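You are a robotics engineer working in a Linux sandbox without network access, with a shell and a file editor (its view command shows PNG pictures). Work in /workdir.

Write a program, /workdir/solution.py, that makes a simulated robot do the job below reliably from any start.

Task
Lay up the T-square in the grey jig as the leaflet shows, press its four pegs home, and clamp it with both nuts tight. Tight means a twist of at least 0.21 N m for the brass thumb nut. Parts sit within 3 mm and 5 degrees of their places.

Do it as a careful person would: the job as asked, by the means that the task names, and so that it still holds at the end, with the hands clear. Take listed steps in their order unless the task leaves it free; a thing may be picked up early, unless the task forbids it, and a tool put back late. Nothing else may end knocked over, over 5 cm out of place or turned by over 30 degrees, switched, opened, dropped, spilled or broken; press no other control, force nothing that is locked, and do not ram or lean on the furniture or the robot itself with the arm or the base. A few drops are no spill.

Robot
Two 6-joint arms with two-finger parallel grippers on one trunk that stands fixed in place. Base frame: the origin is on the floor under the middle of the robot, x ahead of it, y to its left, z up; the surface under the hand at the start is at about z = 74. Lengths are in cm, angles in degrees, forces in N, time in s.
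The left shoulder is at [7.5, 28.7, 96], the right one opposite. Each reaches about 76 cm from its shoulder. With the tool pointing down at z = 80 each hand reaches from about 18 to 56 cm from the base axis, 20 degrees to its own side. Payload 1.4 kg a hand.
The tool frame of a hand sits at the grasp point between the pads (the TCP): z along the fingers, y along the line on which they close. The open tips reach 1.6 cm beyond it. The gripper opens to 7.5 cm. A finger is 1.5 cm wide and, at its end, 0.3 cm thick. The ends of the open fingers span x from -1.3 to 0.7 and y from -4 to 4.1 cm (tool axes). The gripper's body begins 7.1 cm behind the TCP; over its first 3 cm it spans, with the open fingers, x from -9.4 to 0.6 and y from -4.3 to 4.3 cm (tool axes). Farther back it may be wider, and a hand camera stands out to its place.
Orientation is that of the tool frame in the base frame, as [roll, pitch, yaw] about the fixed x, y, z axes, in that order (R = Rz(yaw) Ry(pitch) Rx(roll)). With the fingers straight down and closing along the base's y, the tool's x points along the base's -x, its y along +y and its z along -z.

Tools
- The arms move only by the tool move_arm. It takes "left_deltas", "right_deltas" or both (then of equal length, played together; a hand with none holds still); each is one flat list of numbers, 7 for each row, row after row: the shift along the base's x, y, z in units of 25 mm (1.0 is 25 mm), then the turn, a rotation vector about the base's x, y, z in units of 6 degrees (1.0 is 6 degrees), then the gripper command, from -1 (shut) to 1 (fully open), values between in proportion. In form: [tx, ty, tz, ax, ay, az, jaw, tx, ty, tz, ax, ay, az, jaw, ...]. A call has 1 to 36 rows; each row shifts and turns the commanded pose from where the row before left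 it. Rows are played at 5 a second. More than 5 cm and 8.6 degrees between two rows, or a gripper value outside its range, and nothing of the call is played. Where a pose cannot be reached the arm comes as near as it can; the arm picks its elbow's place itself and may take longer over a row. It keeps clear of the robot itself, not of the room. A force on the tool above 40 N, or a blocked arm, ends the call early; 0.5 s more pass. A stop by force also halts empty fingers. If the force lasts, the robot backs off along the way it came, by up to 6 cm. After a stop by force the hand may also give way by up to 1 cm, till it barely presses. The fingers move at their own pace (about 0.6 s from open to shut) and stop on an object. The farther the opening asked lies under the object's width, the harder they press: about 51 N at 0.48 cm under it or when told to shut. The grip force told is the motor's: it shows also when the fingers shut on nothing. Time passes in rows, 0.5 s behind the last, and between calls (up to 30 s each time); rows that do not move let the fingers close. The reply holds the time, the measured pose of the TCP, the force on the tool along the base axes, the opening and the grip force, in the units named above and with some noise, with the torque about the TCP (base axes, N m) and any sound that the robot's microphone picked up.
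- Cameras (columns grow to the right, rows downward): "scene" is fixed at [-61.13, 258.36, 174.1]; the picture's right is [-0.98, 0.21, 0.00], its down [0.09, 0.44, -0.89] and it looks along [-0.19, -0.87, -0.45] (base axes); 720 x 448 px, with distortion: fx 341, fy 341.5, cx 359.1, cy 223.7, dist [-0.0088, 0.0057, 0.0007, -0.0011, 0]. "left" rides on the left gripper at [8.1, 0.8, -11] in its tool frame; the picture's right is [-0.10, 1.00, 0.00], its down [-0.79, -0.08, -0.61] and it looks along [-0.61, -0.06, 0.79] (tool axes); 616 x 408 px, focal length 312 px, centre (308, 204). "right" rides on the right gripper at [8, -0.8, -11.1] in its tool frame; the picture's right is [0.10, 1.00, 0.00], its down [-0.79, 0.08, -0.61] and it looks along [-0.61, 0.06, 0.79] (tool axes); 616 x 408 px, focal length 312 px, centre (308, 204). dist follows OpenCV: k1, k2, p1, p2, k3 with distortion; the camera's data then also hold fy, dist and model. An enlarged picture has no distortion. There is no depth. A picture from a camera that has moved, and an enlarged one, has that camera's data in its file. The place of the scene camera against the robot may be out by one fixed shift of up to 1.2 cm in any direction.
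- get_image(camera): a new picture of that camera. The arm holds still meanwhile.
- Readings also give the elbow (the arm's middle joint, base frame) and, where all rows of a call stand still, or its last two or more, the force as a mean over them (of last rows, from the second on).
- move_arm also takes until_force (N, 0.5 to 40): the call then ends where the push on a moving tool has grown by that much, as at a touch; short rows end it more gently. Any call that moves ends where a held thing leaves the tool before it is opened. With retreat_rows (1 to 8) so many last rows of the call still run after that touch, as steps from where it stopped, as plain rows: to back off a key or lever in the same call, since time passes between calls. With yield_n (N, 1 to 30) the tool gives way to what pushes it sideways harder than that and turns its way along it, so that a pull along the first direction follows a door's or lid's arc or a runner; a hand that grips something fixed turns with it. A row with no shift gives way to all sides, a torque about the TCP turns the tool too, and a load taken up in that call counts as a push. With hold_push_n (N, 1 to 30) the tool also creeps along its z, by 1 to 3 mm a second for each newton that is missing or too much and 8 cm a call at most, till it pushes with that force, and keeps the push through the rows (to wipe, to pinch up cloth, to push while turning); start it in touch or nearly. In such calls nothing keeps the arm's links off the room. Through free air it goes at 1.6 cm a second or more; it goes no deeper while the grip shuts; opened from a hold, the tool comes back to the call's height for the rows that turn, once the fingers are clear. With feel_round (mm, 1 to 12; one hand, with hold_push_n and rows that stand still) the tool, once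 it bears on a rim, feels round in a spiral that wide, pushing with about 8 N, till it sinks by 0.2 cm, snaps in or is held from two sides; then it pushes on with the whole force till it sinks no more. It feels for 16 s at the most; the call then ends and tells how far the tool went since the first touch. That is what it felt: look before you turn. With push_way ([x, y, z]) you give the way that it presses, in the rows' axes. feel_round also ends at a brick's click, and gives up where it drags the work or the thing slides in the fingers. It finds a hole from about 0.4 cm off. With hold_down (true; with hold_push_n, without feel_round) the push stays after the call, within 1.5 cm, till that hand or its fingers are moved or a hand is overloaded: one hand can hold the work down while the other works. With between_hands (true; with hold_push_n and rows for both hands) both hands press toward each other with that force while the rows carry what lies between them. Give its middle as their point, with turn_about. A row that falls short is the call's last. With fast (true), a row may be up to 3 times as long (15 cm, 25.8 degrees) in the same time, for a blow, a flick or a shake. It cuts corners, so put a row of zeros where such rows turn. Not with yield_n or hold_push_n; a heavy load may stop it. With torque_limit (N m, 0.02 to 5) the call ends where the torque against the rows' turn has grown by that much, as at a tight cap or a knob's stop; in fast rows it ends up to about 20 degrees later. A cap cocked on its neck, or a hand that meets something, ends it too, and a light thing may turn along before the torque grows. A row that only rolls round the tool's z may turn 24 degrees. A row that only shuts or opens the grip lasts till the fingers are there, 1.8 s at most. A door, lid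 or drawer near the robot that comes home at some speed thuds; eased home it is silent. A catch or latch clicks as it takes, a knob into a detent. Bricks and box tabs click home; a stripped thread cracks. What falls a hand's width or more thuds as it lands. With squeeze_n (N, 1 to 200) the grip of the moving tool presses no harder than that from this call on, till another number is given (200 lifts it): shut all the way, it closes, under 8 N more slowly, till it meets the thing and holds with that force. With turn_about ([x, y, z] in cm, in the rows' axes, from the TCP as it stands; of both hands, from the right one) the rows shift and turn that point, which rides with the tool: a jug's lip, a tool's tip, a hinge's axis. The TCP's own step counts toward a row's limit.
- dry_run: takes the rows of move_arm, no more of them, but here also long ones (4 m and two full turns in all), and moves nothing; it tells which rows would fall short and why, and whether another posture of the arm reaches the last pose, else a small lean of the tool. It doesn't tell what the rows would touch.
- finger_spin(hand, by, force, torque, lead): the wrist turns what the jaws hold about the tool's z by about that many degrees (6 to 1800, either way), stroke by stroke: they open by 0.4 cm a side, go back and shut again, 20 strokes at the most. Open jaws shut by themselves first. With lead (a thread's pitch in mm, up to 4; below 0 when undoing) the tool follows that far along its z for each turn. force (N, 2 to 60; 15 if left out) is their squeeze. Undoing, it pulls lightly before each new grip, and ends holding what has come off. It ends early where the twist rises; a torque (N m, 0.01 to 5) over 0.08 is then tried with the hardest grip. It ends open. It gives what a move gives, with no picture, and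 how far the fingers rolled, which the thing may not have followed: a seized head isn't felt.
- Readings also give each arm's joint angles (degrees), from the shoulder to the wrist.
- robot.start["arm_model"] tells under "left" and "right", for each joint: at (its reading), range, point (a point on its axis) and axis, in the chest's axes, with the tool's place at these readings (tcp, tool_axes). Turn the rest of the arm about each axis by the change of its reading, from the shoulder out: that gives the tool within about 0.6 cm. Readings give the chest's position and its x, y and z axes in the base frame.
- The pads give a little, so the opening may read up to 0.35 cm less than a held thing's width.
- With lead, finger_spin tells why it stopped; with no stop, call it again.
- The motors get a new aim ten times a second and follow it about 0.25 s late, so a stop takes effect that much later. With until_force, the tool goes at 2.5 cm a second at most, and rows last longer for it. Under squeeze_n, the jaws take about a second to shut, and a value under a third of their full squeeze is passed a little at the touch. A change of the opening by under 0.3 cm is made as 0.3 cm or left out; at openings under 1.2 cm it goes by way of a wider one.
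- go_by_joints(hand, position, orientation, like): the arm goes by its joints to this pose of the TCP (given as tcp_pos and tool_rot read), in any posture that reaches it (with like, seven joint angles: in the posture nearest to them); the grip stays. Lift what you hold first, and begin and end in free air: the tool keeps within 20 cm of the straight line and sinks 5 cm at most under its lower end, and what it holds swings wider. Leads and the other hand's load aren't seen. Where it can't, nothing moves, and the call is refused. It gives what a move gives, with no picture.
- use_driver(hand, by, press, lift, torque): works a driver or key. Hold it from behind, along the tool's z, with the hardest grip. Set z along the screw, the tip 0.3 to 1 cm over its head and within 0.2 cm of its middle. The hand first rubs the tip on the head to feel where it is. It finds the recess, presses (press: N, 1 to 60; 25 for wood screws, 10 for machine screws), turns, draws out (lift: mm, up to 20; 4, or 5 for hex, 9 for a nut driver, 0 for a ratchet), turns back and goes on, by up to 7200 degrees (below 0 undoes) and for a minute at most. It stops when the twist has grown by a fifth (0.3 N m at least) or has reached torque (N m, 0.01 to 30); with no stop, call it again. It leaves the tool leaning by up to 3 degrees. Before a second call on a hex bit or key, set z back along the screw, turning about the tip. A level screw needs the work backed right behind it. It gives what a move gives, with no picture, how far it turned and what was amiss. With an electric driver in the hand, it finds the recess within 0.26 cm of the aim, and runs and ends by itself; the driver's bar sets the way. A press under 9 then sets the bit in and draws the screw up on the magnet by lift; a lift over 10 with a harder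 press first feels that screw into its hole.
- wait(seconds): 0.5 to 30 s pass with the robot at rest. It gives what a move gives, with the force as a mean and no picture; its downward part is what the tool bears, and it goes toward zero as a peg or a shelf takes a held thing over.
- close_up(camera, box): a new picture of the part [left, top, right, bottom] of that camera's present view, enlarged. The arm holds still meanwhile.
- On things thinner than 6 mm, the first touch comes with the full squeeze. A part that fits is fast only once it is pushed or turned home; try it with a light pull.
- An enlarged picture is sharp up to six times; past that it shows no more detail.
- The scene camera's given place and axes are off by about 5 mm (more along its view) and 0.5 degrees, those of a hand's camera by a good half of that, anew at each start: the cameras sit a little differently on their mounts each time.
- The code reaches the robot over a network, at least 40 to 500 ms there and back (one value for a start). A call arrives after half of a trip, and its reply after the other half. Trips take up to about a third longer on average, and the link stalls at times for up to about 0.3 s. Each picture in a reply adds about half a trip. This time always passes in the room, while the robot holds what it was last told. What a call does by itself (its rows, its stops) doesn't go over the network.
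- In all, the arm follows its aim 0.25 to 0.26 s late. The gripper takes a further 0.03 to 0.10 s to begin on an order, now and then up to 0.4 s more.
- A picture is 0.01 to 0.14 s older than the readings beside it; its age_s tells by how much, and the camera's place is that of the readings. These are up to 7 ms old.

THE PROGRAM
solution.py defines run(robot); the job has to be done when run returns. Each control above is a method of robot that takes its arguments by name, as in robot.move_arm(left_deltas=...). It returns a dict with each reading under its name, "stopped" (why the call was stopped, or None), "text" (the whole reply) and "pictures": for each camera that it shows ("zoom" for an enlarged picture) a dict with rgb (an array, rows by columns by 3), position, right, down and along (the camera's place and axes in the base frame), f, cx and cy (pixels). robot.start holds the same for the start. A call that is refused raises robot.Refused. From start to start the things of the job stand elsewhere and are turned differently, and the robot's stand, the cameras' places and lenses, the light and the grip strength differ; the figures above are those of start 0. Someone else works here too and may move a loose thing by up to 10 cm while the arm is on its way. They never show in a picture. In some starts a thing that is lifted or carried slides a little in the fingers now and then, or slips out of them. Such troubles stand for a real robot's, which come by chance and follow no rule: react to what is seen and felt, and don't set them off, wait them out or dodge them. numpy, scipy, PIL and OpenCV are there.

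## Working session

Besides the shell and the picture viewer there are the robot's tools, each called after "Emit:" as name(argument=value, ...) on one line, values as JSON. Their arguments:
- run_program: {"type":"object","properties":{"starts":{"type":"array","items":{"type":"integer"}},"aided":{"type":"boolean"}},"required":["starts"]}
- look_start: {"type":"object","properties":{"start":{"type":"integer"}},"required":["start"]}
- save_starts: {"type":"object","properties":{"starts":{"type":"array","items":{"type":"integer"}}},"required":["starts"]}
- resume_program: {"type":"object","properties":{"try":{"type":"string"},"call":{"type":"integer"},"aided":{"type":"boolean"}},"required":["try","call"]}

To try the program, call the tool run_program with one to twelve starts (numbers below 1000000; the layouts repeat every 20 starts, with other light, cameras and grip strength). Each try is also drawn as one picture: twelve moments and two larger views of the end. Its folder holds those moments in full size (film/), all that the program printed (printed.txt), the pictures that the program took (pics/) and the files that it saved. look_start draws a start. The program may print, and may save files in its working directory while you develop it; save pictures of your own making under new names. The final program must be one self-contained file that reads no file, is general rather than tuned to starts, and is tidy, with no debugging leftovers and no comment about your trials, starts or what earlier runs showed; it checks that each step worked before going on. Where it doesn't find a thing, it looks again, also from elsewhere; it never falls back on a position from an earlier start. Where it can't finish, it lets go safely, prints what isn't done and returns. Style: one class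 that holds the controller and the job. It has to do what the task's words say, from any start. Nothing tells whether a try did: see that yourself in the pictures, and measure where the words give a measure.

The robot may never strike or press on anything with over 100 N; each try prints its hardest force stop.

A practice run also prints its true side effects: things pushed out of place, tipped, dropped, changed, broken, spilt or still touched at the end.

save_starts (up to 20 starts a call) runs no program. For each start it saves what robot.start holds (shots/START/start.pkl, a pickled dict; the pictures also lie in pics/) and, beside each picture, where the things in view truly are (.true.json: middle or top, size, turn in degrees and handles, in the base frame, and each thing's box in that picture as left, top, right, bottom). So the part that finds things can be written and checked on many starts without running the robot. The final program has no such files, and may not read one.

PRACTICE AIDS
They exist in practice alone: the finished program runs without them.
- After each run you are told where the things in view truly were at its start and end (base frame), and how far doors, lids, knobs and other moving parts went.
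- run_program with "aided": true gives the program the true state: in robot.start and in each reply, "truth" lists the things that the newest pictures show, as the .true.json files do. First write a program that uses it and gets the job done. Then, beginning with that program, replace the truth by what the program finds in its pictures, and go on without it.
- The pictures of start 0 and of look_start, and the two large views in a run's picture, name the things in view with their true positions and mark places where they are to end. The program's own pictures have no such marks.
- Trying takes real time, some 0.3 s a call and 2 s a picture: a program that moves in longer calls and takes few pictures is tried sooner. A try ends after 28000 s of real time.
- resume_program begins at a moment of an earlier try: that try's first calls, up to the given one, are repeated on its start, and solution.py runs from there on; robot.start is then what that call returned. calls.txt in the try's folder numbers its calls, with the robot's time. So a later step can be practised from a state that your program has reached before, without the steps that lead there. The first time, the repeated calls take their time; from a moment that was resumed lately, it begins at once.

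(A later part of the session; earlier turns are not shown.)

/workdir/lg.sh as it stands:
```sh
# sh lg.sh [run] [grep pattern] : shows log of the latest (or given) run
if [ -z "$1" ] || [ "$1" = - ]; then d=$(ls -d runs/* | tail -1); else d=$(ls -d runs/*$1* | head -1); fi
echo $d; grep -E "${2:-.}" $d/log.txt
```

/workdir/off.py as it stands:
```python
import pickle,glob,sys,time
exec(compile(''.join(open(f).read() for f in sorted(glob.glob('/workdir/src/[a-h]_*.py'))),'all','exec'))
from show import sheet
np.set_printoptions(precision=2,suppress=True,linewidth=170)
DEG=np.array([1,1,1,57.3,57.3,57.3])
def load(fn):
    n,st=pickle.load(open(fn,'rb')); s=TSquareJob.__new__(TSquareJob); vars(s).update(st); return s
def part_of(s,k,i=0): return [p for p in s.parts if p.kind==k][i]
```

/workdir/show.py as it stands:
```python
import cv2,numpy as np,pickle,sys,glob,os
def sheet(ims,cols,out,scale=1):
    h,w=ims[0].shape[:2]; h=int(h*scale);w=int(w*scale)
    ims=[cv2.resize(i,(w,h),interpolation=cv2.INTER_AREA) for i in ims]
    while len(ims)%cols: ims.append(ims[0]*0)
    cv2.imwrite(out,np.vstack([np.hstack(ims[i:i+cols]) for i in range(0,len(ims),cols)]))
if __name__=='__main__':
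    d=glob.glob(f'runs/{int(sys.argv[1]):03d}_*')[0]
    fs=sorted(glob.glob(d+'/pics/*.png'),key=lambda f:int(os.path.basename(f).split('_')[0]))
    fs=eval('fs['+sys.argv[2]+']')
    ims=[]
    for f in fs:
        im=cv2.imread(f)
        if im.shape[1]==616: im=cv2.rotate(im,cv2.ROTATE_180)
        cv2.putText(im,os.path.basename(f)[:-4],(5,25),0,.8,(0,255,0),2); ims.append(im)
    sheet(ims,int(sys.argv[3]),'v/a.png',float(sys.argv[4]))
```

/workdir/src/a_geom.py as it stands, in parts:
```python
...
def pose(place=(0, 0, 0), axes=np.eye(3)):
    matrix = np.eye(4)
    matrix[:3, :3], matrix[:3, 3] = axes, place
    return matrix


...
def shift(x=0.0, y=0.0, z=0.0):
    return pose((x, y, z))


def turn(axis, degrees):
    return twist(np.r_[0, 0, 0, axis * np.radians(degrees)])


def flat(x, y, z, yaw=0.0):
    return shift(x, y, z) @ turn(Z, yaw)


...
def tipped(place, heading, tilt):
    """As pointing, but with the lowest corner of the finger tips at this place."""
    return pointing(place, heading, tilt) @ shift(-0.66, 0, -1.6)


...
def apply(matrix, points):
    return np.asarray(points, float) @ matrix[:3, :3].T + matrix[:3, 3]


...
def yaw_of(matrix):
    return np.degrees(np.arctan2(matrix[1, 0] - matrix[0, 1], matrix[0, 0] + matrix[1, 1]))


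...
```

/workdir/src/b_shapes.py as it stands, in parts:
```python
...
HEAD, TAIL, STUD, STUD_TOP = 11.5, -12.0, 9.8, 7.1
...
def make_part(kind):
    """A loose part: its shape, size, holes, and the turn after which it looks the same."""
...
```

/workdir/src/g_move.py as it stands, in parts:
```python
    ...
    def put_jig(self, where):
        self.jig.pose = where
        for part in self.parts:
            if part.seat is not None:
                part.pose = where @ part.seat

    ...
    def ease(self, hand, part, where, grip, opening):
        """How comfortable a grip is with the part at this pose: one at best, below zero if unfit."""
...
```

```bash
cd /workdir
for r in 037 038; do sh lg.sh $r | grep -v "see \[" | cut -c1-150 | tail -22; done; ls -l --time-style=full-iso runs/043*/log.txt | cut -c30-; for r in 013 015 019 022 023 025 026 032 033 034 039; do grep -h "== check" runs/${r}_start7/log.txt; ls -l --time-style=full-iso runs/${r}_start7/{solution.py,ck_*} | awk '{print substr($7,1,8),$9}' | tr '\n' ' '; echo; done
```

```text
   nut [  0.    -0.02   0.71   0.05   0.04 -13.35] jig [47.71 -8.14 75.05] -7.257089294888541
0 732 t 1165.5 w 2.96 2.96 7.1 7.5 [-0.09 -0.05 -0.14] [-0.36  0.1  -0.24] [-2.5 -2.3  0.6] [0.04 0.07 0.05]
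1 739 t 1191.7 w 2.9 2.78 6.6 3.6 [-0.04  0.06 -0.06] [-0.11  0.08 -0.2 ] [-1.7 -3.3  0.3] [0.01 0.04 0.03]
2 746 t 1218.0 w 2.93 2.93 7.7 7.9 [-0.03  0.   -0.07] [-0.2   0.09 -0.18] [-2.4 -1.8  0.7] [0.04 0.06 0.05]
   nut [ 0.01  0.    0.69 -0.04  0.01 -2.85] jig [47.84 -8.09 74.92] -6.490010813409958
3 755 t 1246.1 w 2.96 2.87 5.6 4.3 [-0.02  0.09 -0.06] [-0.06  0.14 -0.17] [-1.2 -0.5  0.6] [-0.02  0.05  0.04]
4 765 t 1277.4 w 2.9 2.87 6.0 6.2 [-0.04 -0.03 -0.13] [-0.38  0.19 -0.22] [-2.8 -1.8 -0.4] [0.02 0.03 0.05]
5 774 t 1307.1 w 2.96 2.96 9.0 8.4 [-0.06 -0.01 -0.1 ] [-0.38  0.19 -0.18] [-2.2 -2.1  0. ] [-0.07  0.04  0.08]
   nut [ 0.02  0.01  0.56 -0.08  0.03  6.13] jig [47.85 -8.1  74.92] -6.5233843011957315
6 784 t 1336.2 w 2.84 2.78 4.8 5.9 [-0.05 -0.06  0.02] [-0.41  0.2  -0.18] [-2.4 -1.8  0. ] [-0.1   0.05  0.03]
7 792 t 1363.7 w 2.96 2.96 5.9 5.7 [-0.02  0.02 -0.09] [-0.3   0.19 -0.19] [-2.3 -2.3 -0.3] [ 0.   -0.04  0.06]
8 800 t 1391.5 w 2.93 2.78 8.9 5.0 [-0.04 -0.   -0.  ] [-0.29  0.18 -0.18] [-3.2 -2.7  0.9] [0.   0.   0.06]
== checkpoint stroke8 call 801 t 1393.0
   nut [ 0.01 -0.01  0.55 -0.04  0.02 -3.04] jig [47.95 -8.   74.8 ] -6.128238344311071
9 810 t 1420.7 w 2.93 2.93 8.5 8.8 [-0.07 -0.03 -0.18] [-0.37  0.17 -0.28] [-1.9 -1.2  0.3] [-0.09  0.07  0.04]
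10 819 t 1450.2 w 2.96 2.78 5.3 4.9 [-0.09  0.09  0.06] [-0.27  0.15 -0.26] [-2.6 -2.8  1. ] [-0.07  0.03  0.09]
11 827 t 1477.8 w 2.96 2.96 6.6 6.4 [-0.04 -0.05 -0.16] [-0.37  0.15 -0.28] [-3.2 -2.3  0.2] [-0.02  0.04  0.06]
   nut [ 0.02 -0.    0.28  0.    0.05 14.23] jig [47.81 -8.18 75.03] -6.867701195366811
12 841 t 1514.2 w 2.93 2.75 8.9 4.5 [-0.05 -0.06 -0.12] [-0.35  0.19 -0.3 ] [-2.  -2.4 -0.3] [-0.03  0.03  0.09]
== checkpoint stroke12 call 842 t 1515.7
13 851 t 1545.6 w 2.96 2.96 6.5 6.4 [-0.05 -0.04 -0.12] [-0.42  0.17 -0.24] [-2.7 -2.   0.7] [-0.04 -0.01  0.05]
   [stop] 861 stopped in row 6 (right hand): the held thing left the tool; the commanded pose is now the measured one
66.0 66.9 2.7 [-1.5 -1.   0. ] [ 0.11 -0.15  0.04]
64.5 65.4 2.7 [-4.3 -2.6  0. ] [ 0.05 -0.38  0.09]
63.0 64.0 2.7 [-1.3 -1.1  0.7] [ 0.09 -0.25  0.07]
61.5 62.3 2.7 [-2.3 -0.8  0. ] [ 0.03 -0.31  0.09]
60.0 60.9 2.7 [-1.4  0.1 -2.1] [ 0.02 -0.24  0.05]
58.5 59.5 2.7 [-0.9 -0.4  0.7] [-0.03 -0.26  0.07]
57.0 58.2 2.7 [-1.7 -0.1 -2.5] [ 0.   -0.32  0.07]
55.5 56.6 2.7 [-2.3 -1.  -2.1] [-0.02 -0.25  0.11]
54.0 55.0 2.7 [-1.9  1.3 -2.8] [-0.12 -0.34  0.07]
52.5 53.4 2.7 [-1.4 -0.8 -1.8] [-0.04 -0.21  0.08]
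51.0 51.9 2.7 [-1.4 -0.3 -2.7] [-0.15 -0.33  0.09]
49.5 50.4 2.7 [ 1.   1.3 -1.3] [-0.13 -0.11  0.07]
48.0 48.9 2.7 [-2.7 -0.8 -3. ] [-0.22 -0.33  0.09]
46.5 47.4 2.7 [ 0.5  1.  -1.7] [-0.14 -0.02  0.03]
45.0 45.8 2.7 [-2.7 -0.7  0. ] [-0.2  -0.2   0.12]
43.5 44.3 2.7 [-0.6  0.1  0.2] [-0.18 -0.05  0.11]
42.0 42.7 2.7 [-1.7 -0.5  0.6] [-0.21 -0.15  0.07]
40.5 41.6 2.7 [-0.2 -2.5  0.5] [-0.11  0.02  0.09]
39.0 39.8 2.7 [-2.4 -0.7  0.5] [-0.23 -0.23  0.12]
37.5 38.6 2.7 [-2.1 -1.6  0.8] [-0.15 -0.01  0.1 ]
   nut [-0.06  0.   -0.11  0.08 -0.2  14.82] jig [48.03 -8.12 74.95] -7.464019061856146
== checkpoint nut_tight call 1033 t 1858.1
 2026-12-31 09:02:44.006290749 +0000 runs/043_start3/log.txt
 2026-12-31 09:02:41.878290672 +0000 runs/043_start7/log.txt
02:53:30 runs/013_start7/ck_survey.pkl 02:52:40 runs/013_start7/solution.py 
03:00:01 runs/015_start7/ck_dark.pkl 02:58:56 runs/015_start7/ck_jig.pkl 02:58:20 runs/015_start7/solution.py 
03:08:31 runs/019_start7/ck_hooked.pkl 03:08:01 runs/019_start7/solution.py 
03:12:57 runs/022_start7/ck_raked.pkl 03:14:04 runs/022_start7/ck_stem_held.pkl 03:12:30 runs/022_start7/solution.py 
03:20:38 runs/023_start7/ck_stem_down.pkl 03:20:55 runs/023_start7/ck_stem_in.pkl 03:20:25 runs/023_start7/ck_stem_up.pkl 03:18:31 runs/023_start7/solution.py 
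03:34:17 runs/025_start7/ck_filler_held-1.pkl 03:31:59 runs/025_start7/ck_filler_held1.pkl 03:35:24 runs/025_start7/ck_filler_in-1.pkl 03:33:25 runs/025_start7/ck_filler_in1.pkl 03:35:08 runs/025_start7/ck_filler_up-1.pkl 03:33:08 runs/025_start7/ck_filler_up1.pkl 03:30:42 runs/025_start7/solution.py 
03:41:22 runs/026_start7/ck_red_in.pkl 03:36:23 runs/026_start7/solution.py 
== checkpoint regrip call 392 t 651.6
== checkpoint peg_in1 call 409 t 669.2
04:03:57 runs/032_start7/ck_peg_in1.pkl 04:02:40 runs/032_start7/ck_regrip.pkl 04:01:56 runs/032_start7/solution.py 
== checkpoint peg_up1.05 call 450 t 731.1
== checkpoint peg_in1.05 call 462 t 748.7
== checkpoint peg_up-1.05 call 524 t 849.3
== checkpoint peg_in-1.05 call 536 t 866.6
== checkpoint peg_up-4.75 call 599 t 961.9
== checkpoint peg_in-4.75 call 611 t 978.6
04:13:50 runs/033_start7/ck_peg_in-1.05.pkl 04:18:08 runs/033_start7/ck_peg_in-4.75.pkl 04:09:44 runs/033_start7/ck_peg_in1.05.pkl 04:13:04 runs/033_start7/ck_peg_up-1.05.pkl 04:17:13 runs/033_start7/ck_peg_up-4.75.pkl 04:08:47 runs/033_start7/ck_peg_up1.05.pkl 04:05:11 runs/033_start7/solution.py 
== checkpoint bar_up call 645 t 1028.9
== checkpoint bar_in call 659 t 1045.2
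04:31:33 runs/034_start7/ck_bar_in.pkl 04:30:59 runs/034_start7/ck_bar_up.pkl 04:19:27 runs/034_start7/solution.py 
== checkpoint nut_far call 716 t 1140.0
== checkpoint nut_near call 758 t 1206.7
07:39:48 runs/039_start7/ck_nut_far.pkl 07:41:48 runs/039_start7/ck_nut_near.pkl 07:05:12 runs/039_start7/solution.py grep: runs/013_start7/log.txt: No such file or directory
grep: runs/015_start7/log.txt: No such file or directory
grep: runs/019_start7/log.txt: No such file or directory
grep: runs/022_start7/log.txt: No such file or directory
grep: runs/023_start7/log.txt: No such file or directory
grep: runs/025_start7/log.txt: No such file or directory
grep: runs/026_start7/log.txt: No such file or directory
```

```bash
cd /workdir && sh lg.sh 038 | grep -v "see \[" | awk 'NR<40 && !/^[0-9.-]+ [0-9.-]+ 2\.[0-9]+ \[/ || /nut \[/ || /==/' | cut -c1-150 | head -30; sh lg.sh 038 | grep -cE "^[0-9.-]+ [0-9.-]+ 2\.[0-9]+ \["; for d in runs/012* runs/024* runs/010*; do echo $d $(find $d -maxdepth 1 -type f -newermt 2020-01-01 -printf '%TT %f\n' | sort | cut -c1-8,20- | tr '\n' ' '); done | cut -c1-200
```

```text
runs/038_start7
   nut [ 0.01 -0.    0.27 -0.06  0.03 -2.25] jig [47.69 -8.23 75.01] -7.200478394896453
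0 852 t 1535.2 w 2.93 2.9 8.9 6.6 [-0.06  0.13 -0.14] [-0.15  0.2  -0.18] [-2.  -3.   0.3] [-0.01  0.03  0.06] [0.08 0.05 0.06]
== checkpoint stroke0 call 854 t 1538.1
1 863 t 1557.9 w 2.93 2.75 7.4 8.1 [ 0.    0.09 -0.03] [-0.38  0.18 -0.19] [-2.5 -2.1  1.8] [-0.12  0.    0.04] [0.06 0.04 0.04]
== checkpoint stroke1 call 865 t 1560.3
2 872 t 1576.5 w 2.81 2.73 12.8 10.5 [ 0.04  0.17 -0.02] [-0.21  0.21 -0.1 ] [-2.3 -2.9  1. ] [-0.11  0.03  0.04] [0.07 0.08 0.04]
== checkpoint stroke2 call 874 t 1579.0
   nut [ 0.01  0.01  0.24 -0.1   0.05  6.78] jig [47.78 -8.16 74.89] -6.911188668579082
3 884 t 1598.0 w 2.81 2.75 12.6 9.4 [-0.09 -0.08 -0.24] [-0.53  0.15 -0.32] [-2.7 -2.7  0.2] [-0.03  0.02  0.05] [0.09 0.08 0.05]
== checkpoint stroke3 call 886 t 1600.4
4 895 t 1620.4 w 2.81 2.75 13.3 10.6 [0.01 0.14 0.01] [-0.26  0.18 -0.07] [-2.5 -1.5  0.6] [-0.1   0.04  0.08] [0.05 0.05 0.08]
== checkpoint stroke4 call 897 t 1622.8
5 903 t 1636.8 w 2.81 2.75 12.1 9.4 [-0.    0.06 -0.08] [-0.19  0.19 -0.14] [-2.  -2.3  1.1] [-0.1   0.03  0.06] [0.05 0.05 0.06]
== checkpoint stroke5 call 905 t 1639.3
   nut [ 0.   -0.01  0.04  0.02  0.02  8.16] jig [47.71 -8.15 74.96] -7.326132389329558
6 914 t 1657.3 w 2.75 2.75 7.0 7.6 [-0.06 -0.06 -0.19] [-0.29  0.1  -0.25] [-2.3 -1.6  0.1] [-0.11  0.03  0.05] [0.06 0.04 0.05]
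== checkpoint stroke6 call 916 t 1659.8
7 923 t 1675.7 w 2.81 2.75 13.6 10.6 [ 0.02  0.13 -0.04] [-0.12  0.14 -0.11] [-1.6 -2.3  1.1] [-0.02  0.02  0.06] [0.07 0.07 0.06]
== checkpoint stroke7 call 925 t 1678.1
8 934 t 1698.2 w 2.81 2.75 13.6 11.4 [-0.01  0.07 -0.  ] [-0.24  0.1  -0.08] [-1.3 -2.5  1.5] [-0.11  0.02  0.08] [0.06 0.07 0.08]
== checkpoint stroke8 call 936 t 1700.7
   nut [ 0.01  0.    0.02 -0.07  0.05  7.56] jig [47.7  -8.22 74.93] -7.30213449719724
9 944 t 1715.8 w 2.81 2.75 12.8 9.5 [0.03 0.01 0.  ] [-0.25  0.16 -0.08] [-2.4 -1.5  0.4] [-0.06  0.06  0.07] [0.03 0.04 0.07]
== checkpoint stroke9 call 946 t 1718.2
10 953 t 1734.1 w 2.81 2.75 12.2 9.4 [ 0.03  0.06 -0.09] [-0.09  0.16 -0.15] [-1.1 -3.2  0.9] [-0.08  0.06  0.11] [0.11 0.14 0.11]
== checkpoint stroke10 call 955 t 1736.7
11 962 t 1752.6 w 2.78 2.73 13.5 10.6 [-0.06 -0.06 -0.04] [-0.3   0.11 -0.09] [-3.7 -2.3  0.4] [ 0.01 -0.04  0.07] [0.1  0.08 0.07]
== checkpoint stroke11 call 964 t 1755.0
   nut [ 0.    0.    0.01 -0.07  0.03  6.64] jig [47.84 -8.19 74.88] -6.914117507331105
39
runs/012_start11 02:44:29 solution.py 02:45:20 printed.txt 02:45:20 sv.pkl
runs/012_start14 02:44:18 solution.py 02:45:06 printed.txt 02:45:06 sv.pkl
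runs/012_start15 02:44:18 solution.py 02:45:04 printed.txt 02:45:04 sv.pkl
runs/012_start18 02:44:30 solution.py 02:45:19 printed.txt 02:45:19 sv.pkl
runs/012_start6 02:44:17 solution.py 02:45:04 printed.txt 02:45:04 sv.pkl
runs/012_start7 02:44:16 solution.py 02:45:05 printed.txt 02:45:05 sv.pkl
runs/024_start2 03:22:01 solution.py 03:23:23 printed.txt 03:28:16 trk.pkl 03:28:16 fric.pkl
runs/024_start3 03:22:01 solution.py 03:22:01 printed.txt 03:28:46 trk.pkl 03:28:46 fric.pkl
runs/024_start4 03:22:01 solution.py 03:22:01 printed.txt 03:28:34 trk.pkl 03:28:34 fric.pkl
runs/024_start7 03:22:00 solution.py 03:23:25 printed.txt 03:28:31 trk.pkl 03:28:31 fric.pkl
runs/010_start3 02:19:15 solution.py 02:22:33 printed.txt 02:26:15 fr.pkl 02:26:15 log.pkl
runs/010_start4 02:19:16 solution.py 02:22:22 printed.txt 02:25:56 fr.pkl 02:25:56 log.pkl
```

```bash
cd /workdir; sh lg.sh 038 | grep -v "see \[" | grep -vE "^[0-9.-]+ [0-9.-]+ 2\.[0-9]+ \[|== check" | tail -8 | cut -c1-160; ls runs/038_start7/film runs/047_start7/film; python -c "
import cv2
a=cv2.imread('runs/038_start7/film.png'); print(a.shape); b=cv2.imread('runs/047_start7/film.png')
h=a.shape[0]; import numpy as np
cv2.imwrite('v/a.png',np.vstack([a[int(h*.6):],b[int(h*.6):]]))"
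```

```text
9 944 t 1715.8 w 2.81 2.75 12.8 9.5 [0.03 0.01 0.  ] [-0.25  0.16 -0.08] [-2.4 -1.5  0.4] [-0.06  0.06  0.07] [0.03 0.04 0.07]
10 953 t 1734.1 w 2.81 2.75 12.2 9.4 [ 0.03  0.06 -0.09] [-0.09  0.16 -0.15] [-1.1 -3.2  0.9] [-0.08  0.06  0.11] [0.11 0.14 0.11]
11 962 t 1752.6 w 2.78 2.73 13.5 10.6 [-0.06 -0.06 -0.04] [-0.3   0.11 -0.09] [-3.7 -2.3  0.4] [ 0.01 -0.04  0.07] [0.1  0.08 0.07]
   nut [ 0.    0.    0.01 -0.07  0.03  6.64] jig [47.84 -8.19 74.88] -6.914117507331105
12 973 t 1772.3 w 2.84 2.75 10.5 6.5 [-0.04 -0.06 -0.1 ] [-0.45  0.12 -0.2 ] [-2.9 -1.7  0.5] [-0.06  0.09  0.09] [0.04 0.06 0.09]
13 982 t 1790.6 w 2.84 2.75 8.6 9.5 [-0.   -0.11 -0.04] [-0.43  0.1  -0.13] [-2.2 -2.4  0.4] [-0.07  0.03  0.07] [0.1  0.14 0.07]
   nut [ 0.   -0.03  0.02 -0.01  0.04  8.49] jig [47.77 -7.99 74.63] -7.085256837757942
   nut [-0.06  0.   -0.11  0.08 -0.2  14.82] jig [48.03 -8.12 74.95] -7.464019061856146
runs/038_start7/film:
00_1127s.png
01_1190s.png
02_1256s.png
03_1322s.png
04_1392s.png
05_1465s.png
06_1465s.png
07_1544s.png
08_1627s.png
09_1712s.png
10_1804s.png
11_1859s.png

runs/047_start7/film:
00_1207s.png
01_1272s.png
02_1340s.png
03_1414s.png
04_1492s.png
05_1572s.png
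06_1572s.png
07_1657s.png
08_1746s.png
09_1839s.png
10_1940s.png
11_1974s.png
(1000, 1280, 3)
```

View /workdir/v/a.png

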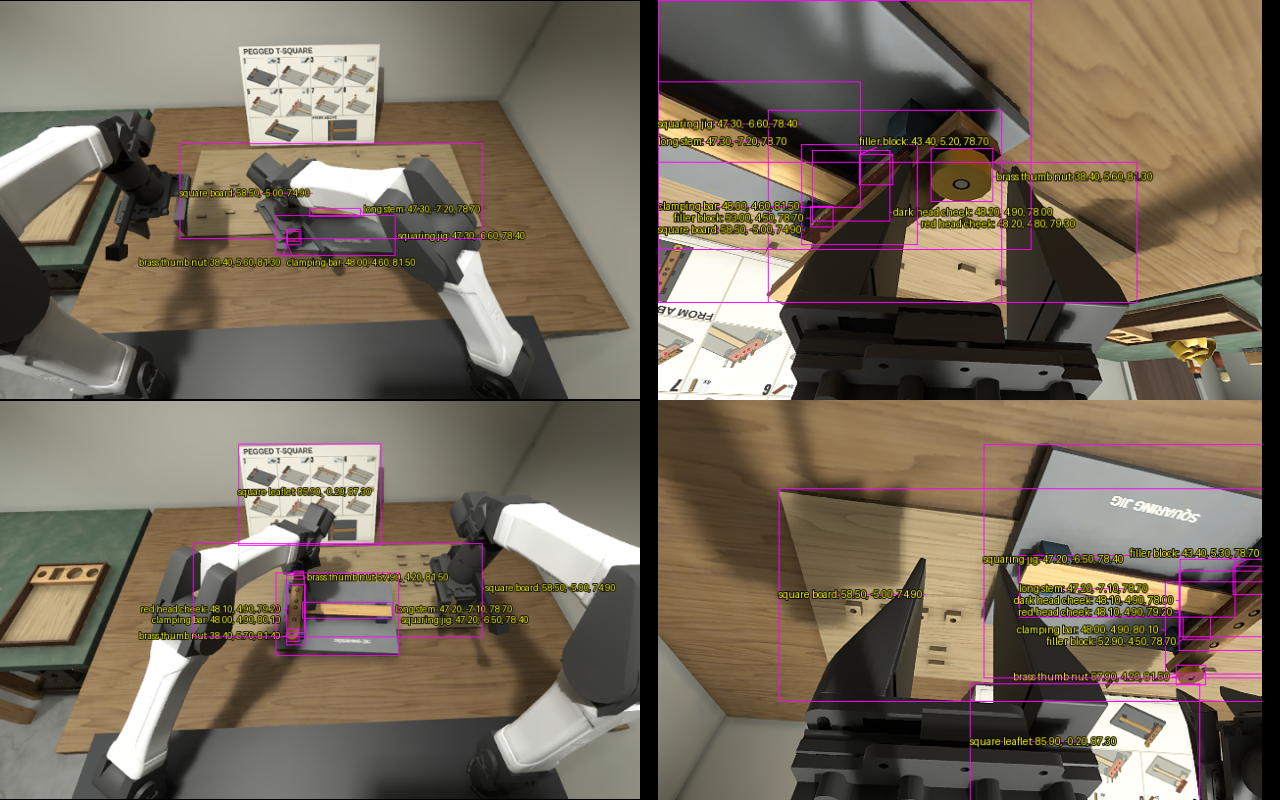

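```bash
cd /workdir && sed -n '796,808p;936,946p' runs/046_start7/calls.txt | tr '\n' ';'; echo; python - <<'E'
import re
L=[l.split() for l in open('/workdir/runs/046_start7/calls.txt') if l[0].isdigit()]
import collections
T=collections.Counter();N=collections.Counter();p=0
for l in L[:758]:
    t=float(l[1]); T[l[3]]+=t-p; N[l[3]]+=1; p=t
print(T,N)
from off import *
s=load('runs/046_start7/ck_near_snug.pkl'); print(s.hands[0].arm.limits)
E
```

```text
796 1297.9 s move_arm;797 1301.2 s move_arm;798 1303.2 s move_arm;799 1306.1 s move_arm;800 1310.5 s move_arm;801 1311.4 s go_by_joints;802 1312.9 s move_arm;803 1316.3 s move_arm;804 1318.2 s move_arm;805 1321.1 s move_arm;806 1325.5 s move_arm;807 1326.5 s go_by_joints;808 1328.0 s move_arm;936 1633.7 s move_arm;937 1634.6 s go_by_joints;938 1636.1 s move_arm;939 1640.4 s move_arm;940 1643.1 s move_arm;941 1647.5 s move_arm;942 1648.4 s go_by_joints;943 1650.0 s move_arm;944 1654.1 s move_arm;945 1657.0 s move_arm;946 1661.8 s move_arm;
Counter({'move_arm': 1123.3000000000006, 'close_up': 44.90000000000009, 'get_image': 38.99999999999944}) Counter({'move_arm': 487, 'get_image': 144, 'close_up': 127})
[[-148.  173.]
 [ -88.  118.]
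 [  18.  175.]
 [ -88.   88.]
 [   2.  178.]
 [-118.  118.]]
```

```bash
cd /workdir && for r in 019 020 022 023 025 026 033 034 039; do echo "### $r"; awk '/^def run\(robot\)/{p=1} p' runs/${r}_start7/solution.py | cut -c1-260; done; for r in 020 022 023; do cat runs/${r}_start7/printed.txt | cut -c1-170 | head -30; done
```

```text
### 019
def run(robot):
    s=begin(robot); L,R=s.hands
    st=s.parts[0]; R.jaw=-1
    hook=lambda pull:s.steepest(R,apply(st.pose,[-6.5,-3.5+pull,-0.25]),25-3*pull)
    s.route(R,shift(z=3)@hook(0)); shot=s.look(R)
    print(s.track(shot,[st],st.pose,(.3,.3,.1,.3,.3,1),grid(span(1,.1),span(1,.1),[0])))
    s.travel(R,hook(0),step=0.8); print(R.force,gap(hook(0),s.tool(R))*DEG); s.look(R)
    s.travel(R,hook(1),hook(2.5),step=0.4); s.look(R)
    s.travel(R,hook(5.3),step=0.4); print(R.force,gap(hook(5.3),s.tool(R))*DEG); s.look(R)
    s.travel(R,shift(0.5,0,0.5)@s.tool(R),shift(0,0,4)@s.tool(R),step=1)
    s.seek(R,st)
    checkpoint(s,'hooked')
    tail=apply(st.pose,[-12,0,.5]); now=yaw_of(st.pose)
    sw=now-68
    goal=apply(st.pose@shift(8.4,0,0)@turn(Z,-sw)@shift(-8.4,0,0),[-12,0,.5]); goal[2]=tail[2]; print(tail,goal)
    first=s.steepest(R,tail,10+sw/2); s.route(R,shift(z=2.5)@first); s.see_loose(s.look(R),st,1.2,1)
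    first=s.steepest(R,apply(st.pose,[-12,0,.5]),10+sw/2)
    s.drag(R,first,s.steepest(R,goal,10-sw/2),2.5); s.look(R)
    s.seek(R,st)
    checkpoint(s,'raked')
### 020
def run(robot):
    s=begin(robot); L,R=s.hands
    st=s.parts[0]; R.jaw=-1
    st.pose=flat(71.4,-9.15,75.8,88)@shift(8.4,0,0)@turn(Z,-15)@turn(Y,-2.3)@shift(-8.4,0,0)
    s.seek(R,st)
    tail=apply(st.pose,[-12,0,.5]); now=yaw_of(st.pose)
    sw=now-67
    goal=np.array([62.8,-20.3,tail[2]]); print(tail,goal,sw)
    first=s.steepest(R,tail,10+sw/2); s.route(R,shift(z=2)@first)
    s.drag(R,first,s.steepest(R,goal,10-sw/2),2.5); s.look(R)
    st.pose=shift(*(goal-tail))@st.pose@shift(-12,0,0)@turn(Z,-sw)@shift(12,0,0)
    s.seek(R,st)
    checkpoint(s,'raked')
    print([(t,round(float(s.ease(R,st,st.pose,tipped((-13,0,0.05),0,t),5.4)),2)) for t in range(20,45,3)])
### 022
def run(robot):
    s=begin(robot); L,R=s.hands
    st=s.parts[0]; R.jaw=-1
    st.pose=flat(71.4,-9.15,75.8,88)@shift(8.4,0,0)@turn(Z,-15)@turn(Y,-2.3)@shift(-8.4,0,0)
    s.seek(R,st)
    tail=apply(st.pose,[-12,0,.5]); now=yaw_of(st.pose)
    sw=now-66
    goal=np.array([62.8,-20.3,tail[2]]); print(tail,goal,sw)
    first=s.steepest(R,tail,10+sw/2); s.route(R,shift(z=2)@first)
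    TSquareJob.play=pl
    last=s.steepest(R,goal,10-sw/2)
    s.press(R,first,-7*Z)
    s.travel(R,last,step=0.4,force=np.array([-1.5,0,-7]))
    s.relax(R); s.travel(R,shift(z=3)@s.tool(R),step=1)
    TSquareJob.play=_pl2
    st.pose=shift(*(goal-tail))@st.pose@shift(-12,0,0)@turn(Z,-sw)@shift(12,0,0)
    s.seek(R,st); print(apply(st.pose,[-12,0,.5]))
    checkpoint(s,'raked')
    print([(t,round(float(s.ease(R,st,st.pose,tipped((-13,0,0.05),0,t),5.4)),2)) for t in range(20,45,3)])
    s.pick(R,st,tipped((-13,0,0.05),0,33))
    checkpoint(s,'stem_held')
    seat=flat(0,HEAD+1.9-14,3.55,90)
    way=s.line_up(R,shift(0,-2,FENCE-0.1-3.55)@seat,np.array([(-8,0,0),(12,0,0)]),0.06)
    checkpoint(s,'stem_up')
    s.lower(R,way,FENCE-0.1-3.55,2)
    shot=s.look(R); s.see_held(shot); s.see_jig(shot); print('seat err',untwist(inv(s.jig.pose@seat)@st.pose)*DEG)
    checkpoint(s,'stem_down')
### 023
def run(robot):
    s=begin(robot); L,R=s.hands
    st=s.parts[0]
    seat=flat(0,HEAD+1.9-14,3.55,90)
    way=s.line_up(R,shift(0,-2,FENCE-0.1-3.55)@seat,np.array([(-11,0,0),(-2,0,0)]),0.07)
    checkpoint(s,'stem_up')
    TSquareJob.play=pl
    s.lower(R,way,FENCE-0.1-3.55,2)
    shot=s.look(R); s.see_held(shot); s.see_jig(shot); print('seat err',err(s,st,seat))
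    s.release(R)
    shot=s.look(R); s.see_jig(shot); s.see_loose(shot,st,0.5); print('seat err',err(s,st,seat)); st.seat=inv(s.jig.pose)@st.pose
    checkpoint(s,'stem_down')
    short=-err(s,st,seat)[0]
    s.shove(R,s.jig.pose@tipped((0,HEAD+1.9-28-short-2.0,2.7),90,33),s.jig.pose[:3,1]*(short+1.0+0.7))
    TSquareJob.play=_pl2
    st.seat=seat; s.put_jig(s.jig.pose)
    head=apply(s.jig.pose,[0,HEAD,4])
    s.route(R,s.steepest(R,head,20,shift(2,0,-6)))
    shot=s.look(R,apply(s.jig.pose,grid((-8,8),(HEAD-3,HEAD+3),[4]))); s.see_jig(shot); s.see_loose(shot,st,0.8); print('seat err',err(s,st,seat),apply(inv(s.jig.pose)@st.pose,[14,0,0])); st.seat=inv(s.jig.pose)@st.pose
    checkpoint(s,'stem_in')
### 025
def run(robot):
    s=begin(robot); L,R=s.hands
    st=s.parts[0]; fl=[p for p in s.parts if p.kind=='filler']
    for a,f in zip((1,-1),fl[::-1]):
        TSquareJob.play=pl
        edge=apply(st.seat,[8,-1.9*a,0])[0]
        if a<0 or edge>1.75:
            s.shove(R,s.jig.pose@tipped((edge+a*1.2-(a<0)*0.8,7,2.8),0,30),-a*s.jig.pose[:3,0]*(1.2+abs(edge-a*1.9)+0.5))
            TSquareJob.play=_pl2
            st.seat=flat(0,HEAD+1.9-14,3.55,90); s.put_jig(s.jig.pose); check(s,R,st)
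        TSquareJob.play=_pl2
        seat=flat(a*4.75,HEAD,3.55)
        merit,hand,grip,t1,t2=s.choose_grip(f,seat); print(merit,hand.side,grip[:3,3],180-lean_of(grip))
        f.pose=f.pose@t1; seat=seat@t2
        s.pick(hand,f,grip)
        checkpoint(s,f'filler_held{a}')
        way=s.line_up(hand,shift(z=FENCE-0.1-3.55)@seat,np.array([(-2.85,0,0),(2.85,0,0)]),0.05)
        checkpoint(s,f'filler_up{a}')
        TSquareJob.play=pl
        s.lower(hand,way,FENCE-0.1-3.55,3)
        shot=s.look(hand); s.see_held(shot); s.see_jig(shot); print('seat err',err(s,f,seat))
        s.release(hand)
        TSquareJob.play=_pl2
        f.seat=seat; s.put_jig(s.jig.pose)
        check(s,R,f,st)
        checkpoint(s,f'filler_in{a}')
### 026
def run(robot):
    s=begin(robot); L,R=s.hands
    st=s.parts[0]; st.seat=flat(0,HEAD+1.9-14,3.55,90)
    s.park(R)
    f=kinds(s,'red cheek')[0]; seat=flat(0,HEAD,4.05)
    merit,hand,grip,t1,t2=s.choose_grip(f,seat); print(merit,hand.side,grip[:3,3],180-lean_of(grip))
    f.pose=f.pose@t1; seat=seat@t2
    s.pick(hand,f,grip)
    way=s.line_up(hand,shift(z=FENCE-0.1-4.05)@seat,np.array([(-7.2,0,0),(7.2,0,0)]),0.06)
    loud()
    s.lower(hand,way,FENCE-0.1-4.05,3)
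    shot=s.look(hand); s.see_held(shot); s.see_jig(shot); print('seat err',err(s,f,seat))
    s.release(hand); loud(False)
    f.seat=seat; s.put_jig(s.jig.pose)
    check(s,L,f); s.park(L)
    checkpoint(s,'red_in')
    for i,p in enumerate(kinds(s,'peg')):
        for b in BORES[::3]:
            merit,hand,grip,t1,t2=s.choose_grip(p,shift(b,HEAD,BED)); print(i,b,merit,hand.side,grip[:3,3],180-lean_of(grip),yaw_of(t1),yaw_of(t2))
        break
### 033
def run(robot):
    s=begin(robot); L,R=s.hands; hand=R
    for p in kinds(s,'peg'):
        if p.seat is not None: p.seat=shift(4.75,HEAD,2.85)
    s.put_jig(s.jig.pose)
    pegs=sorted([p for p in kinds(s,'peg') if p.seat is None],key=lambda p:-p.pose[1,3])
    O=np.array([(0,0,0.)])
    for p,b in zip(pegs,BORES[2::-1]):
        seat=shift(b,HEAD,2.85)
        merit,hand,grip,t1,t2=s.choose_grip(p,shift(z=0.3)@seat); log(b,merit,hand.side,grip[:3,3],180-lean_of(grip),yaw_of(t1),yaw_of(t2))
        p.pose=p.pose@t1; seat=seat@t2
        s.pick(hand,p,grip); log('grip',hand.width,untwist(hand.grip@grip)*DEG)
        way=s.line_up(hand,shift(z=1.75)@seat,O,0.04,L); log('grip',hand.width,untwist(hand.grip@grip)*DEG)
        checkpoint(s,f'peg_up{b}')
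        loud()
        s.dip(hand,way,0.8)
        s.see_jig(s.look(hand,box_of(p,2))); log('seat err',err(s,p,seat))
        if err(s,p,seat)[2]>1.6: break
        s.press(hand,s.jig.pose@shift(z=0.6)@seat@inv(hand.grip),-3*Z,0.25)
        s.sounds=[]
        for F in (7,11,15,19,23):
            s.play((hand,[hand.angles+s.effort(hand,hand.angles,-F*Z)]),hold=3)
            if s.sounds: break
        log(s.sounds,list(s.reply))
        s.release(hand); loud(False)
        height(s,hand,p,seat)
        p.seat=seat; s.put_jig(s.jig.pose)
        checkpoint(s,f'peg_in{b}')
### 034
def run(robot):
    s=begin(robot); L,R=s.hands
    s.park(R)
    p=kinds(s,'bar')[0]; seat=shift(0,HEAD,STACK)
    merit,hand,grip,t1,t2=s.choose_grip(p,seat); log(merit,hand.side,grip[:3,3],180-lean_of(grip),yaw_of(t1),yaw_of(t2))
    p.pose=p.pose@t1; seat=seat@t2
    s.pick(hand,p,grip); log('grip',hand.width,untwist(hand.grip@grip)*DEG)
    M=np.array([(-STUD,0,0),(STUD,0,0)])
    way=s.line_up(hand,shift(z=STUD_TOP-.05-STACK)@seat,M,0.06); log('grip',hand.width,untwist(hand.grip@grip)*DEG)
    checkpoint(s,f'bar_up')
    loud()
    s.dip(hand,way,0.8)
    s.see_work(hand,M); log('seat err',err(s,p,seat))
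    s.press(hand,s.jig.pose@seat@inv(hand.grip),-3*Z,0.25)
    s.see_work(hand,M); log('seat err',err(s,p,seat))
    s.release(hand); loud(False)
    check(s,hand,p)
    checkpoint(s,f'bar_in')
### 039
def run(robot):
    s=begin(robot); L,R=s.hands
    b=kinds(s,'bar')[0]; b.seat=flat(*b.seat[:2,3],STACK,yaw_of(b.seat)); s.put_jig(s.jig.pose)
    s.lay('nut',shift(STUD,HEAD,NUT_START),STUD_TOP,[0]); checkpoint(s,'nut_far')
    s.lay('nut',shift(-STUD,HEAD,NUT_START),STUD_TOP,[0]); checkpoint(s,'nut_near')
    near,far=sorted(kinds(s,'nut'),key=lambda p:p.seat[0,3])
    screw(s,far,1890,9); checkpoint(s,'far_down')
    screw(s,near,1890,9); checkpoint(s,'near_down')
  route calls 91-92 2s
   seek 0.8967668414115906 0.7770581336836413 [69.66 -9.12 75.45] [69.43 -9.16 75.6 ] [ 7.1   1.39 70.75]
[ 65.51 -20.52  75.52] [ 62.8  -20.3   75.52] 3.835184794639332
  route calls 93-94 6s
  route calls 101-102 4s
   seek 0.8854274749755859 0.8252503403783594 [69.16 -9.19 75.37] [68.97 -9.29 75.59] [ 7.89  1.71 68.12]
== checkpoint raked call 103 t 186.1
[(20, -1.52), (23, -1.34), (26, -1.19), (29, -1.05), (32, -0.92), (35, -0.79), (38, -0.66), (41, -0.54), (44, -0.41)]
  route calls 91-92 2s
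   seek 0.8804707527160645 0.7381423517294251 [69.66 -9.12 75.45] [69.56 -9.26 75.68] [ 1.75 -2.06 70.19]
[ 65.49 -20.56  75.65] [ 62.8  -20.3   75.65] 4.196284440487403
  route calls 93-94 7s
    play 95 [ 65.44 -20.7   75.55] [ 2.2 -1.1  8.2] [0.01 0.05 0.03]
    play 96 [ 63.26 -20.66  75.48] [ 2.4 -0.6  5.5] [ 0.03 -0.03  0.05]
    play 97 [ 63.63 -20.76  76.13] [-4.3 -0.4  0.7] [-0.01  0.02 -0.02]
    play 98 [ 62.03 -21.1   76.79] [-0.5 -0.6  0.9] [0.   0.01 0.  ]
  route calls 98-99 3s
   seek 0.9249860644340515 0.7984253180443739 [68.32 -9.5  75.67] [68.47 -9.51 75.66] [ 1.83 -2.   67.51]
[ 63.88 -20.61  75.63]
== checkpoint raked call 100 t 183.2
[(20, -0.77), (23, -0.61), (26, -0.45), (29, -0.29), (32, 0.36), (35, 0.36), (38, 0.36), (41, -0.05), (44, -1.27)]
  route calls 100-101 8s
   see 102 r stem met 0.85 [ 1.38 -0.05 -0.25 -0.06 -0.9   0.49] sd [0.11 0.02 0.06]
   see 105 r stem met 0.83 [-0.87  0.15  0.01  0.09  0.89  0.03] sd [0.04 0.01 0.02]
  settle calls 105-115 21s
   see 118 r stem met 0.77 [-0.2   0.1   0.27 -0.03 -0.77  0.03] sd [0.07 0.03 0.12]
  pick calls 100-118 34s
== checkpoint stem_held call 118 t 217.6
  route calls 118-119 6s
   see 122 r stem met 0.72 [-0.31  0.14  0.5   0.41 -1.22  0.05] sd [0.02 0.01 0.03]
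   see 122 r jig met 0.75 [-0.12 -0.   -0.01  0.36  0.37 -0.01] sd [0.01 0.04 0.02]
  settle calls 122-130 17s
   see 133 r stem met 0.74 [-0.07  0.    0.11  0.08 -0.21 -0.06] sd [0.02 0.01 0.03]
   see 133 r jig met 0.71 [ 0.04 -0.01  0.03  0.36  0.22 -0.09] sd [0.05 0.04 0.02]
  settle calls 133-134 3s
   see 137 r stem met 0.75 [-0.   -0.    0.01 -0.02  0.02  0.01] sd [0.02 0.01 0.03]
   see 137 r jig met 0.70 [-0.1   0.08  0.04  0.32  0.16  0.21] sd [0.05 0.04 0.02]
  settle calls 137-140 7s
   see 122 r stem met 0.87 [ 0.21 -0.07 -0.45  0.11 -0.68  0.24] sd [0.01 0.   0.02]
   see 122 r jig met 0.68 [-0.22  0.05  0.03  0.29  0.3   0.25] sd [0.03 0.03 0.02]
   see 133 r stem met 0.89 [ 0.   -0.   -0.    0.04  0.12 -0.04] sd [0.01 0.   0.02]
   see 133 r jig met 0.69 [ 0.03 -0.03  0.05  0.26  0.17  0.05] sd [0.05 0.02 0.02]
== checkpoint stem_up call 133 t 240.8
    play 134 [ -0.04 -15.38   4.21] [0.4 0.2 0.7] [-0.05  0.01 -0.03]
    play 135 [ -0.08 -15.36   3.61] [ 0.9 -1.5  5.5] [ 0.    0.09 -0.02]
   see 136 r stem met 0.87 [ 0.03 -0.02 -0.01  0.06 -0.54  0.08] sd [0.05 0.02 0.08]
   see 136 r jig met 0.72 [ 0.01  0.01 -0.09  0.28  0.44 -0.19] sd [0.04 0.04 0.03]
seat err [-2.12  0.02  0.1  -1.17 -0.02  0.  ]
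    play 137 [  0.05 -15.42   3.84] [-0.2  1.   2.5] [0.   0.03 0.01]
    play 138 [  0.05 -15.38   3.84] [ 0.7 -0.6 -0.3] [-0.02  0.01  0.01]
    play 139 [  0.3  -15.3    7.11] [ 0.3  0.6 -1.1] [ 0.02 -0.06 -0.02]
   see 140 r jig met 0.77 [ 0.18 -0.03  0.05  0.21  0.23 -0.14] sd [0.03 0.03 0.03]
   see 140 r stem met 0.87 [ 0.02  0.03 -0.04  0.16  0.1   0.17] sd [0.08 0.01 0.04]
seat err [-2.1   0.05  0.05 -1.01  0.08  0.17]
== checkpoint stem_down call 140 t 251.1
    play 141 [ -0.2  -18.95   5.48] [-0.2 -0.4 -0.5] [-0.02 -0.01 -0.01]
    play 142 [ -0.67 -18.88   2.21] [-0.5 -0.2  0.8] [-0.03  0.02 -0.01]
    play 143 [  0.31 -15.57   2.85] [-2.3 -2.5  1.8] [0.05 0.   0.05]
    play 144 [  0.02 -16.6    2.82] [ 0.5  0.1 -0.7] [ 0.02 -0.01 -0.04]
    play 145 [ -0.02 -16.57   7.01] [-0.9 -0.1 -1.3] [-0.02  0.03  0.  ]
   see 148 r jig met 0.77 [ 0.18 -0.12  0.33  0.28 -0.03 -0.33] sd [0.01 0.01 0.02]
   see 148 r stem met 0.91 [ 0.06  0.18 -0.12 -0.24 -0.14  1.18] sd [0.05 0.07 0.09]
seat err [ 0.06  0.18 -0.12 -0.24 -0.14  1.18] [-0.47 13.45  3.46]
== checkpoint stem_in call 148 t 268.6
```

```bash
cd /workdir && cat > t16.py <<'E'
from off import *
s=load('runs/015_start7/ck_dark.pkl'); L,R=s.hands
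for t in s.parts:
    for k,v in vars(make_part(t.kind)).items():
        if k in('shape','size','holes','period') or not hasattr(t,k): setattr(t,k,v)
st=part_of(s,'stem'); print(st.pose[:3,3],yaw_of(st.pose),s.jig.pose[:3,3],yaw_of(s.jig.pose))
s0=load('runs/013_start7/ck_survey.pkl'); print(s0.jig.pose[:3,3],yaw_of(s0.jig.pose),part_of(s0,'stem').pose[:3,3],yaw_of(part_of(s0,'stem').pose))
for jig in (s.jig.pose, flat(47.3,5,s.floor,-5)@shift(0,-HEAD,0), flat(47.3,5,s.floor,-8)@shift(0,-HEAD,0)):
  s.put_jig(jig); print('jig',jig[:3,3])
  for sw in range(16,33,2):
    P=flat(70.9,-6.5,75.8,90)@shift(8.4)@turn(Z,-sw)@turn(Y,-2.3)@shift(-8.4)
    t=time.time()
    print(sw,apply(P,[-12,0,.5]),np.array([s.ease(R,st,P,tipped((-13,0,0.05),0,t),5.6) for t in range(26,43,2)]),round(time.time()-t,2))
print(np.array([s.ease(R,st,s.jig.pose@flat(0,HEAD+1.9-16,3.55,90),tipped((-13,0,0.05),0,t),4.6) for t in range(26,43,2)]))
E
python t16.py
```

```text
[71.4  -9.15 75.8 ] 87.98994710937642 [47.71 -8.11 74.84] -6.757193002679086
[54.78 -8.37 74.9 ] -2.426567527105608 [71.4  -9.15 75.8 ] 87.98994710937642
jig [47.71 -8.11 74.84]
16 [ 65.28 -17.71  75.48] [-0.99 -0.91 -0.83 -0.76 -0.68 -0.61 -0.53 -0.46 -0.39] 0.06
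18 [ 64.59 -17.51  75.48] [-0.79 -0.7  -0.61 -0.51 -0.42 -0.33 -0.24  0.09  0.11] 0.06
20 [ 63.92 -17.27  75.48] [-0.57 -0.46 -0.35 -0.24  0.21  0.38  0.39 -0.05 -0.63] 0.05
22 [ 63.26 -17.02  75.48] [-0.33 -0.03  0.3   0.47  0.6   0.7   0.63 -0.06 -0.86] 0.04
24 [ 62.6  -16.74  75.48] [ 0.28  0.43  0.53  0.6   0.58  0.64  0.68 -0.07 -0.9 ] 0.04
26 [ 61.96 -16.44  75.48] [-0.03 -0.06 -0.09 -0.14 -0.29 -0.31 -0.31 -0.37 -0.86] 0.03
28 [ 61.32 -16.12  75.48] [-0.79 -0.94 -1.1  -1.15 -1.21 -1.27 -1.34 -1.37 -1.4 ] 0.03
30 [ 60.7  -15.77  75.48] [-1.55 -1.66 -1.7  -1.74 -1.78 -1.77 -1.73 -1.68 -1.63] 0.03
32 [ 60.09 -15.4   75.48] [-1.64 -1.67 -1.74 -1.79 -1.79 -1.77 -1.75 -1.8  -1.74] 0.03
jig [46.3  -6.46 74.9 ]
16 [ 65.28 -17.71  75.48] [-0.99 -0.91 -0.83 -0.76 -0.68 -0.61 -0.53 -0.46 -0.39] 0.06
18 [ 64.59 -17.51  75.48] [-0.79 -0.7  -0.61 -0.51 -0.42 -0.33 -0.24  0.09  0.11] 0.05
20 [ 63.92 -17.27  75.48] [-0.57 -0.46 -0.35 -0.24  0.21  0.38  0.39 -0.05 -0.63] 0.05
22 [ 63.26 -17.02  75.48] [-0.33 -0.03  0.3   0.47  0.6   0.7   0.63 -0.06 -0.86] 0.04
24 [ 62.6  -16.74  75.48] [ 0.3   0.48  0.62  0.74  0.84  0.93  0.79 -0.07 -0.9 ] 0.04
26 [ 61.96 -16.44  75.48] [ 0.59  0.72  0.84  0.93  1.    1.    0.77 -0.06 -0.86] 0.04
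28 [ 61.32 -16.12  75.48] [0.58 0.62 0.66 0.61 0.56 0.51 0.46 0.41 0.27] 0.04
30 [ 60.7  -15.77  75.48] [-0.15 -0.16 -0.16 -0.21 -0.3  -0.4  -0.5  -0.61 -0.7 ] 0.03
32 [ 60.09 -15.4   75.48] [-1.11 -1.14 -1.18 -1.21 -1.24 -1.27 -1.3  -1.33 -1.36] 0.03
jig [45.7  -6.39 74.9 ]
16 [ 65.28 -17.71  75.48] [-0.99 -0.91 -0.83 -0.76 -0.68 -0.61 -0.53 -0.46 -0.39] 0.06
18 [ 64.59 -17.51  75.48] [-0.79 -0.7  -0.61 -0.51 -0.42 -0.33 -0.24  0.09  0.11] 0.05
20 [ 63.92 -17.27  75.48] [-0.57 -0.46 -0.35 -0.24  0.21  0.38  0.39 -0.05 -0.63] 0.05
22 [ 63.26 -17.02  75.48] [-0.33 -0.03  0.3   0.47  0.6   0.7   0.63 -0.06 -0.86] 0.04
24 [ 62.6  -16.74  75.48] [ 0.3   0.48  0.62  0.74  0.84  0.93  0.79 -0.07 -0.9 ] 0.04
26 [ 61.96 -16.44  75.48] [ 0.59  0.72  0.84  0.93  1.    1.    0.77 -0.06 -0.86] 0.03
28 [ 61.32 -16.12  75.48] [0.79 0.91 1.   1.   1.   1.   1.   1.   0.78] 0.04
30 [ 60.7  -15.77  75.48] [0.95 1.   1.   1.   1.   0.97 0.82 0.73 0.68] 0.04
32 [ 60.09 -15.4   75.48] [ 0.31  0.25  0.25  0.24  0.19  0.15  0.03 -0.1  -0.22] 0.03
[1 1 1 1 1 1 1 1 1]
```

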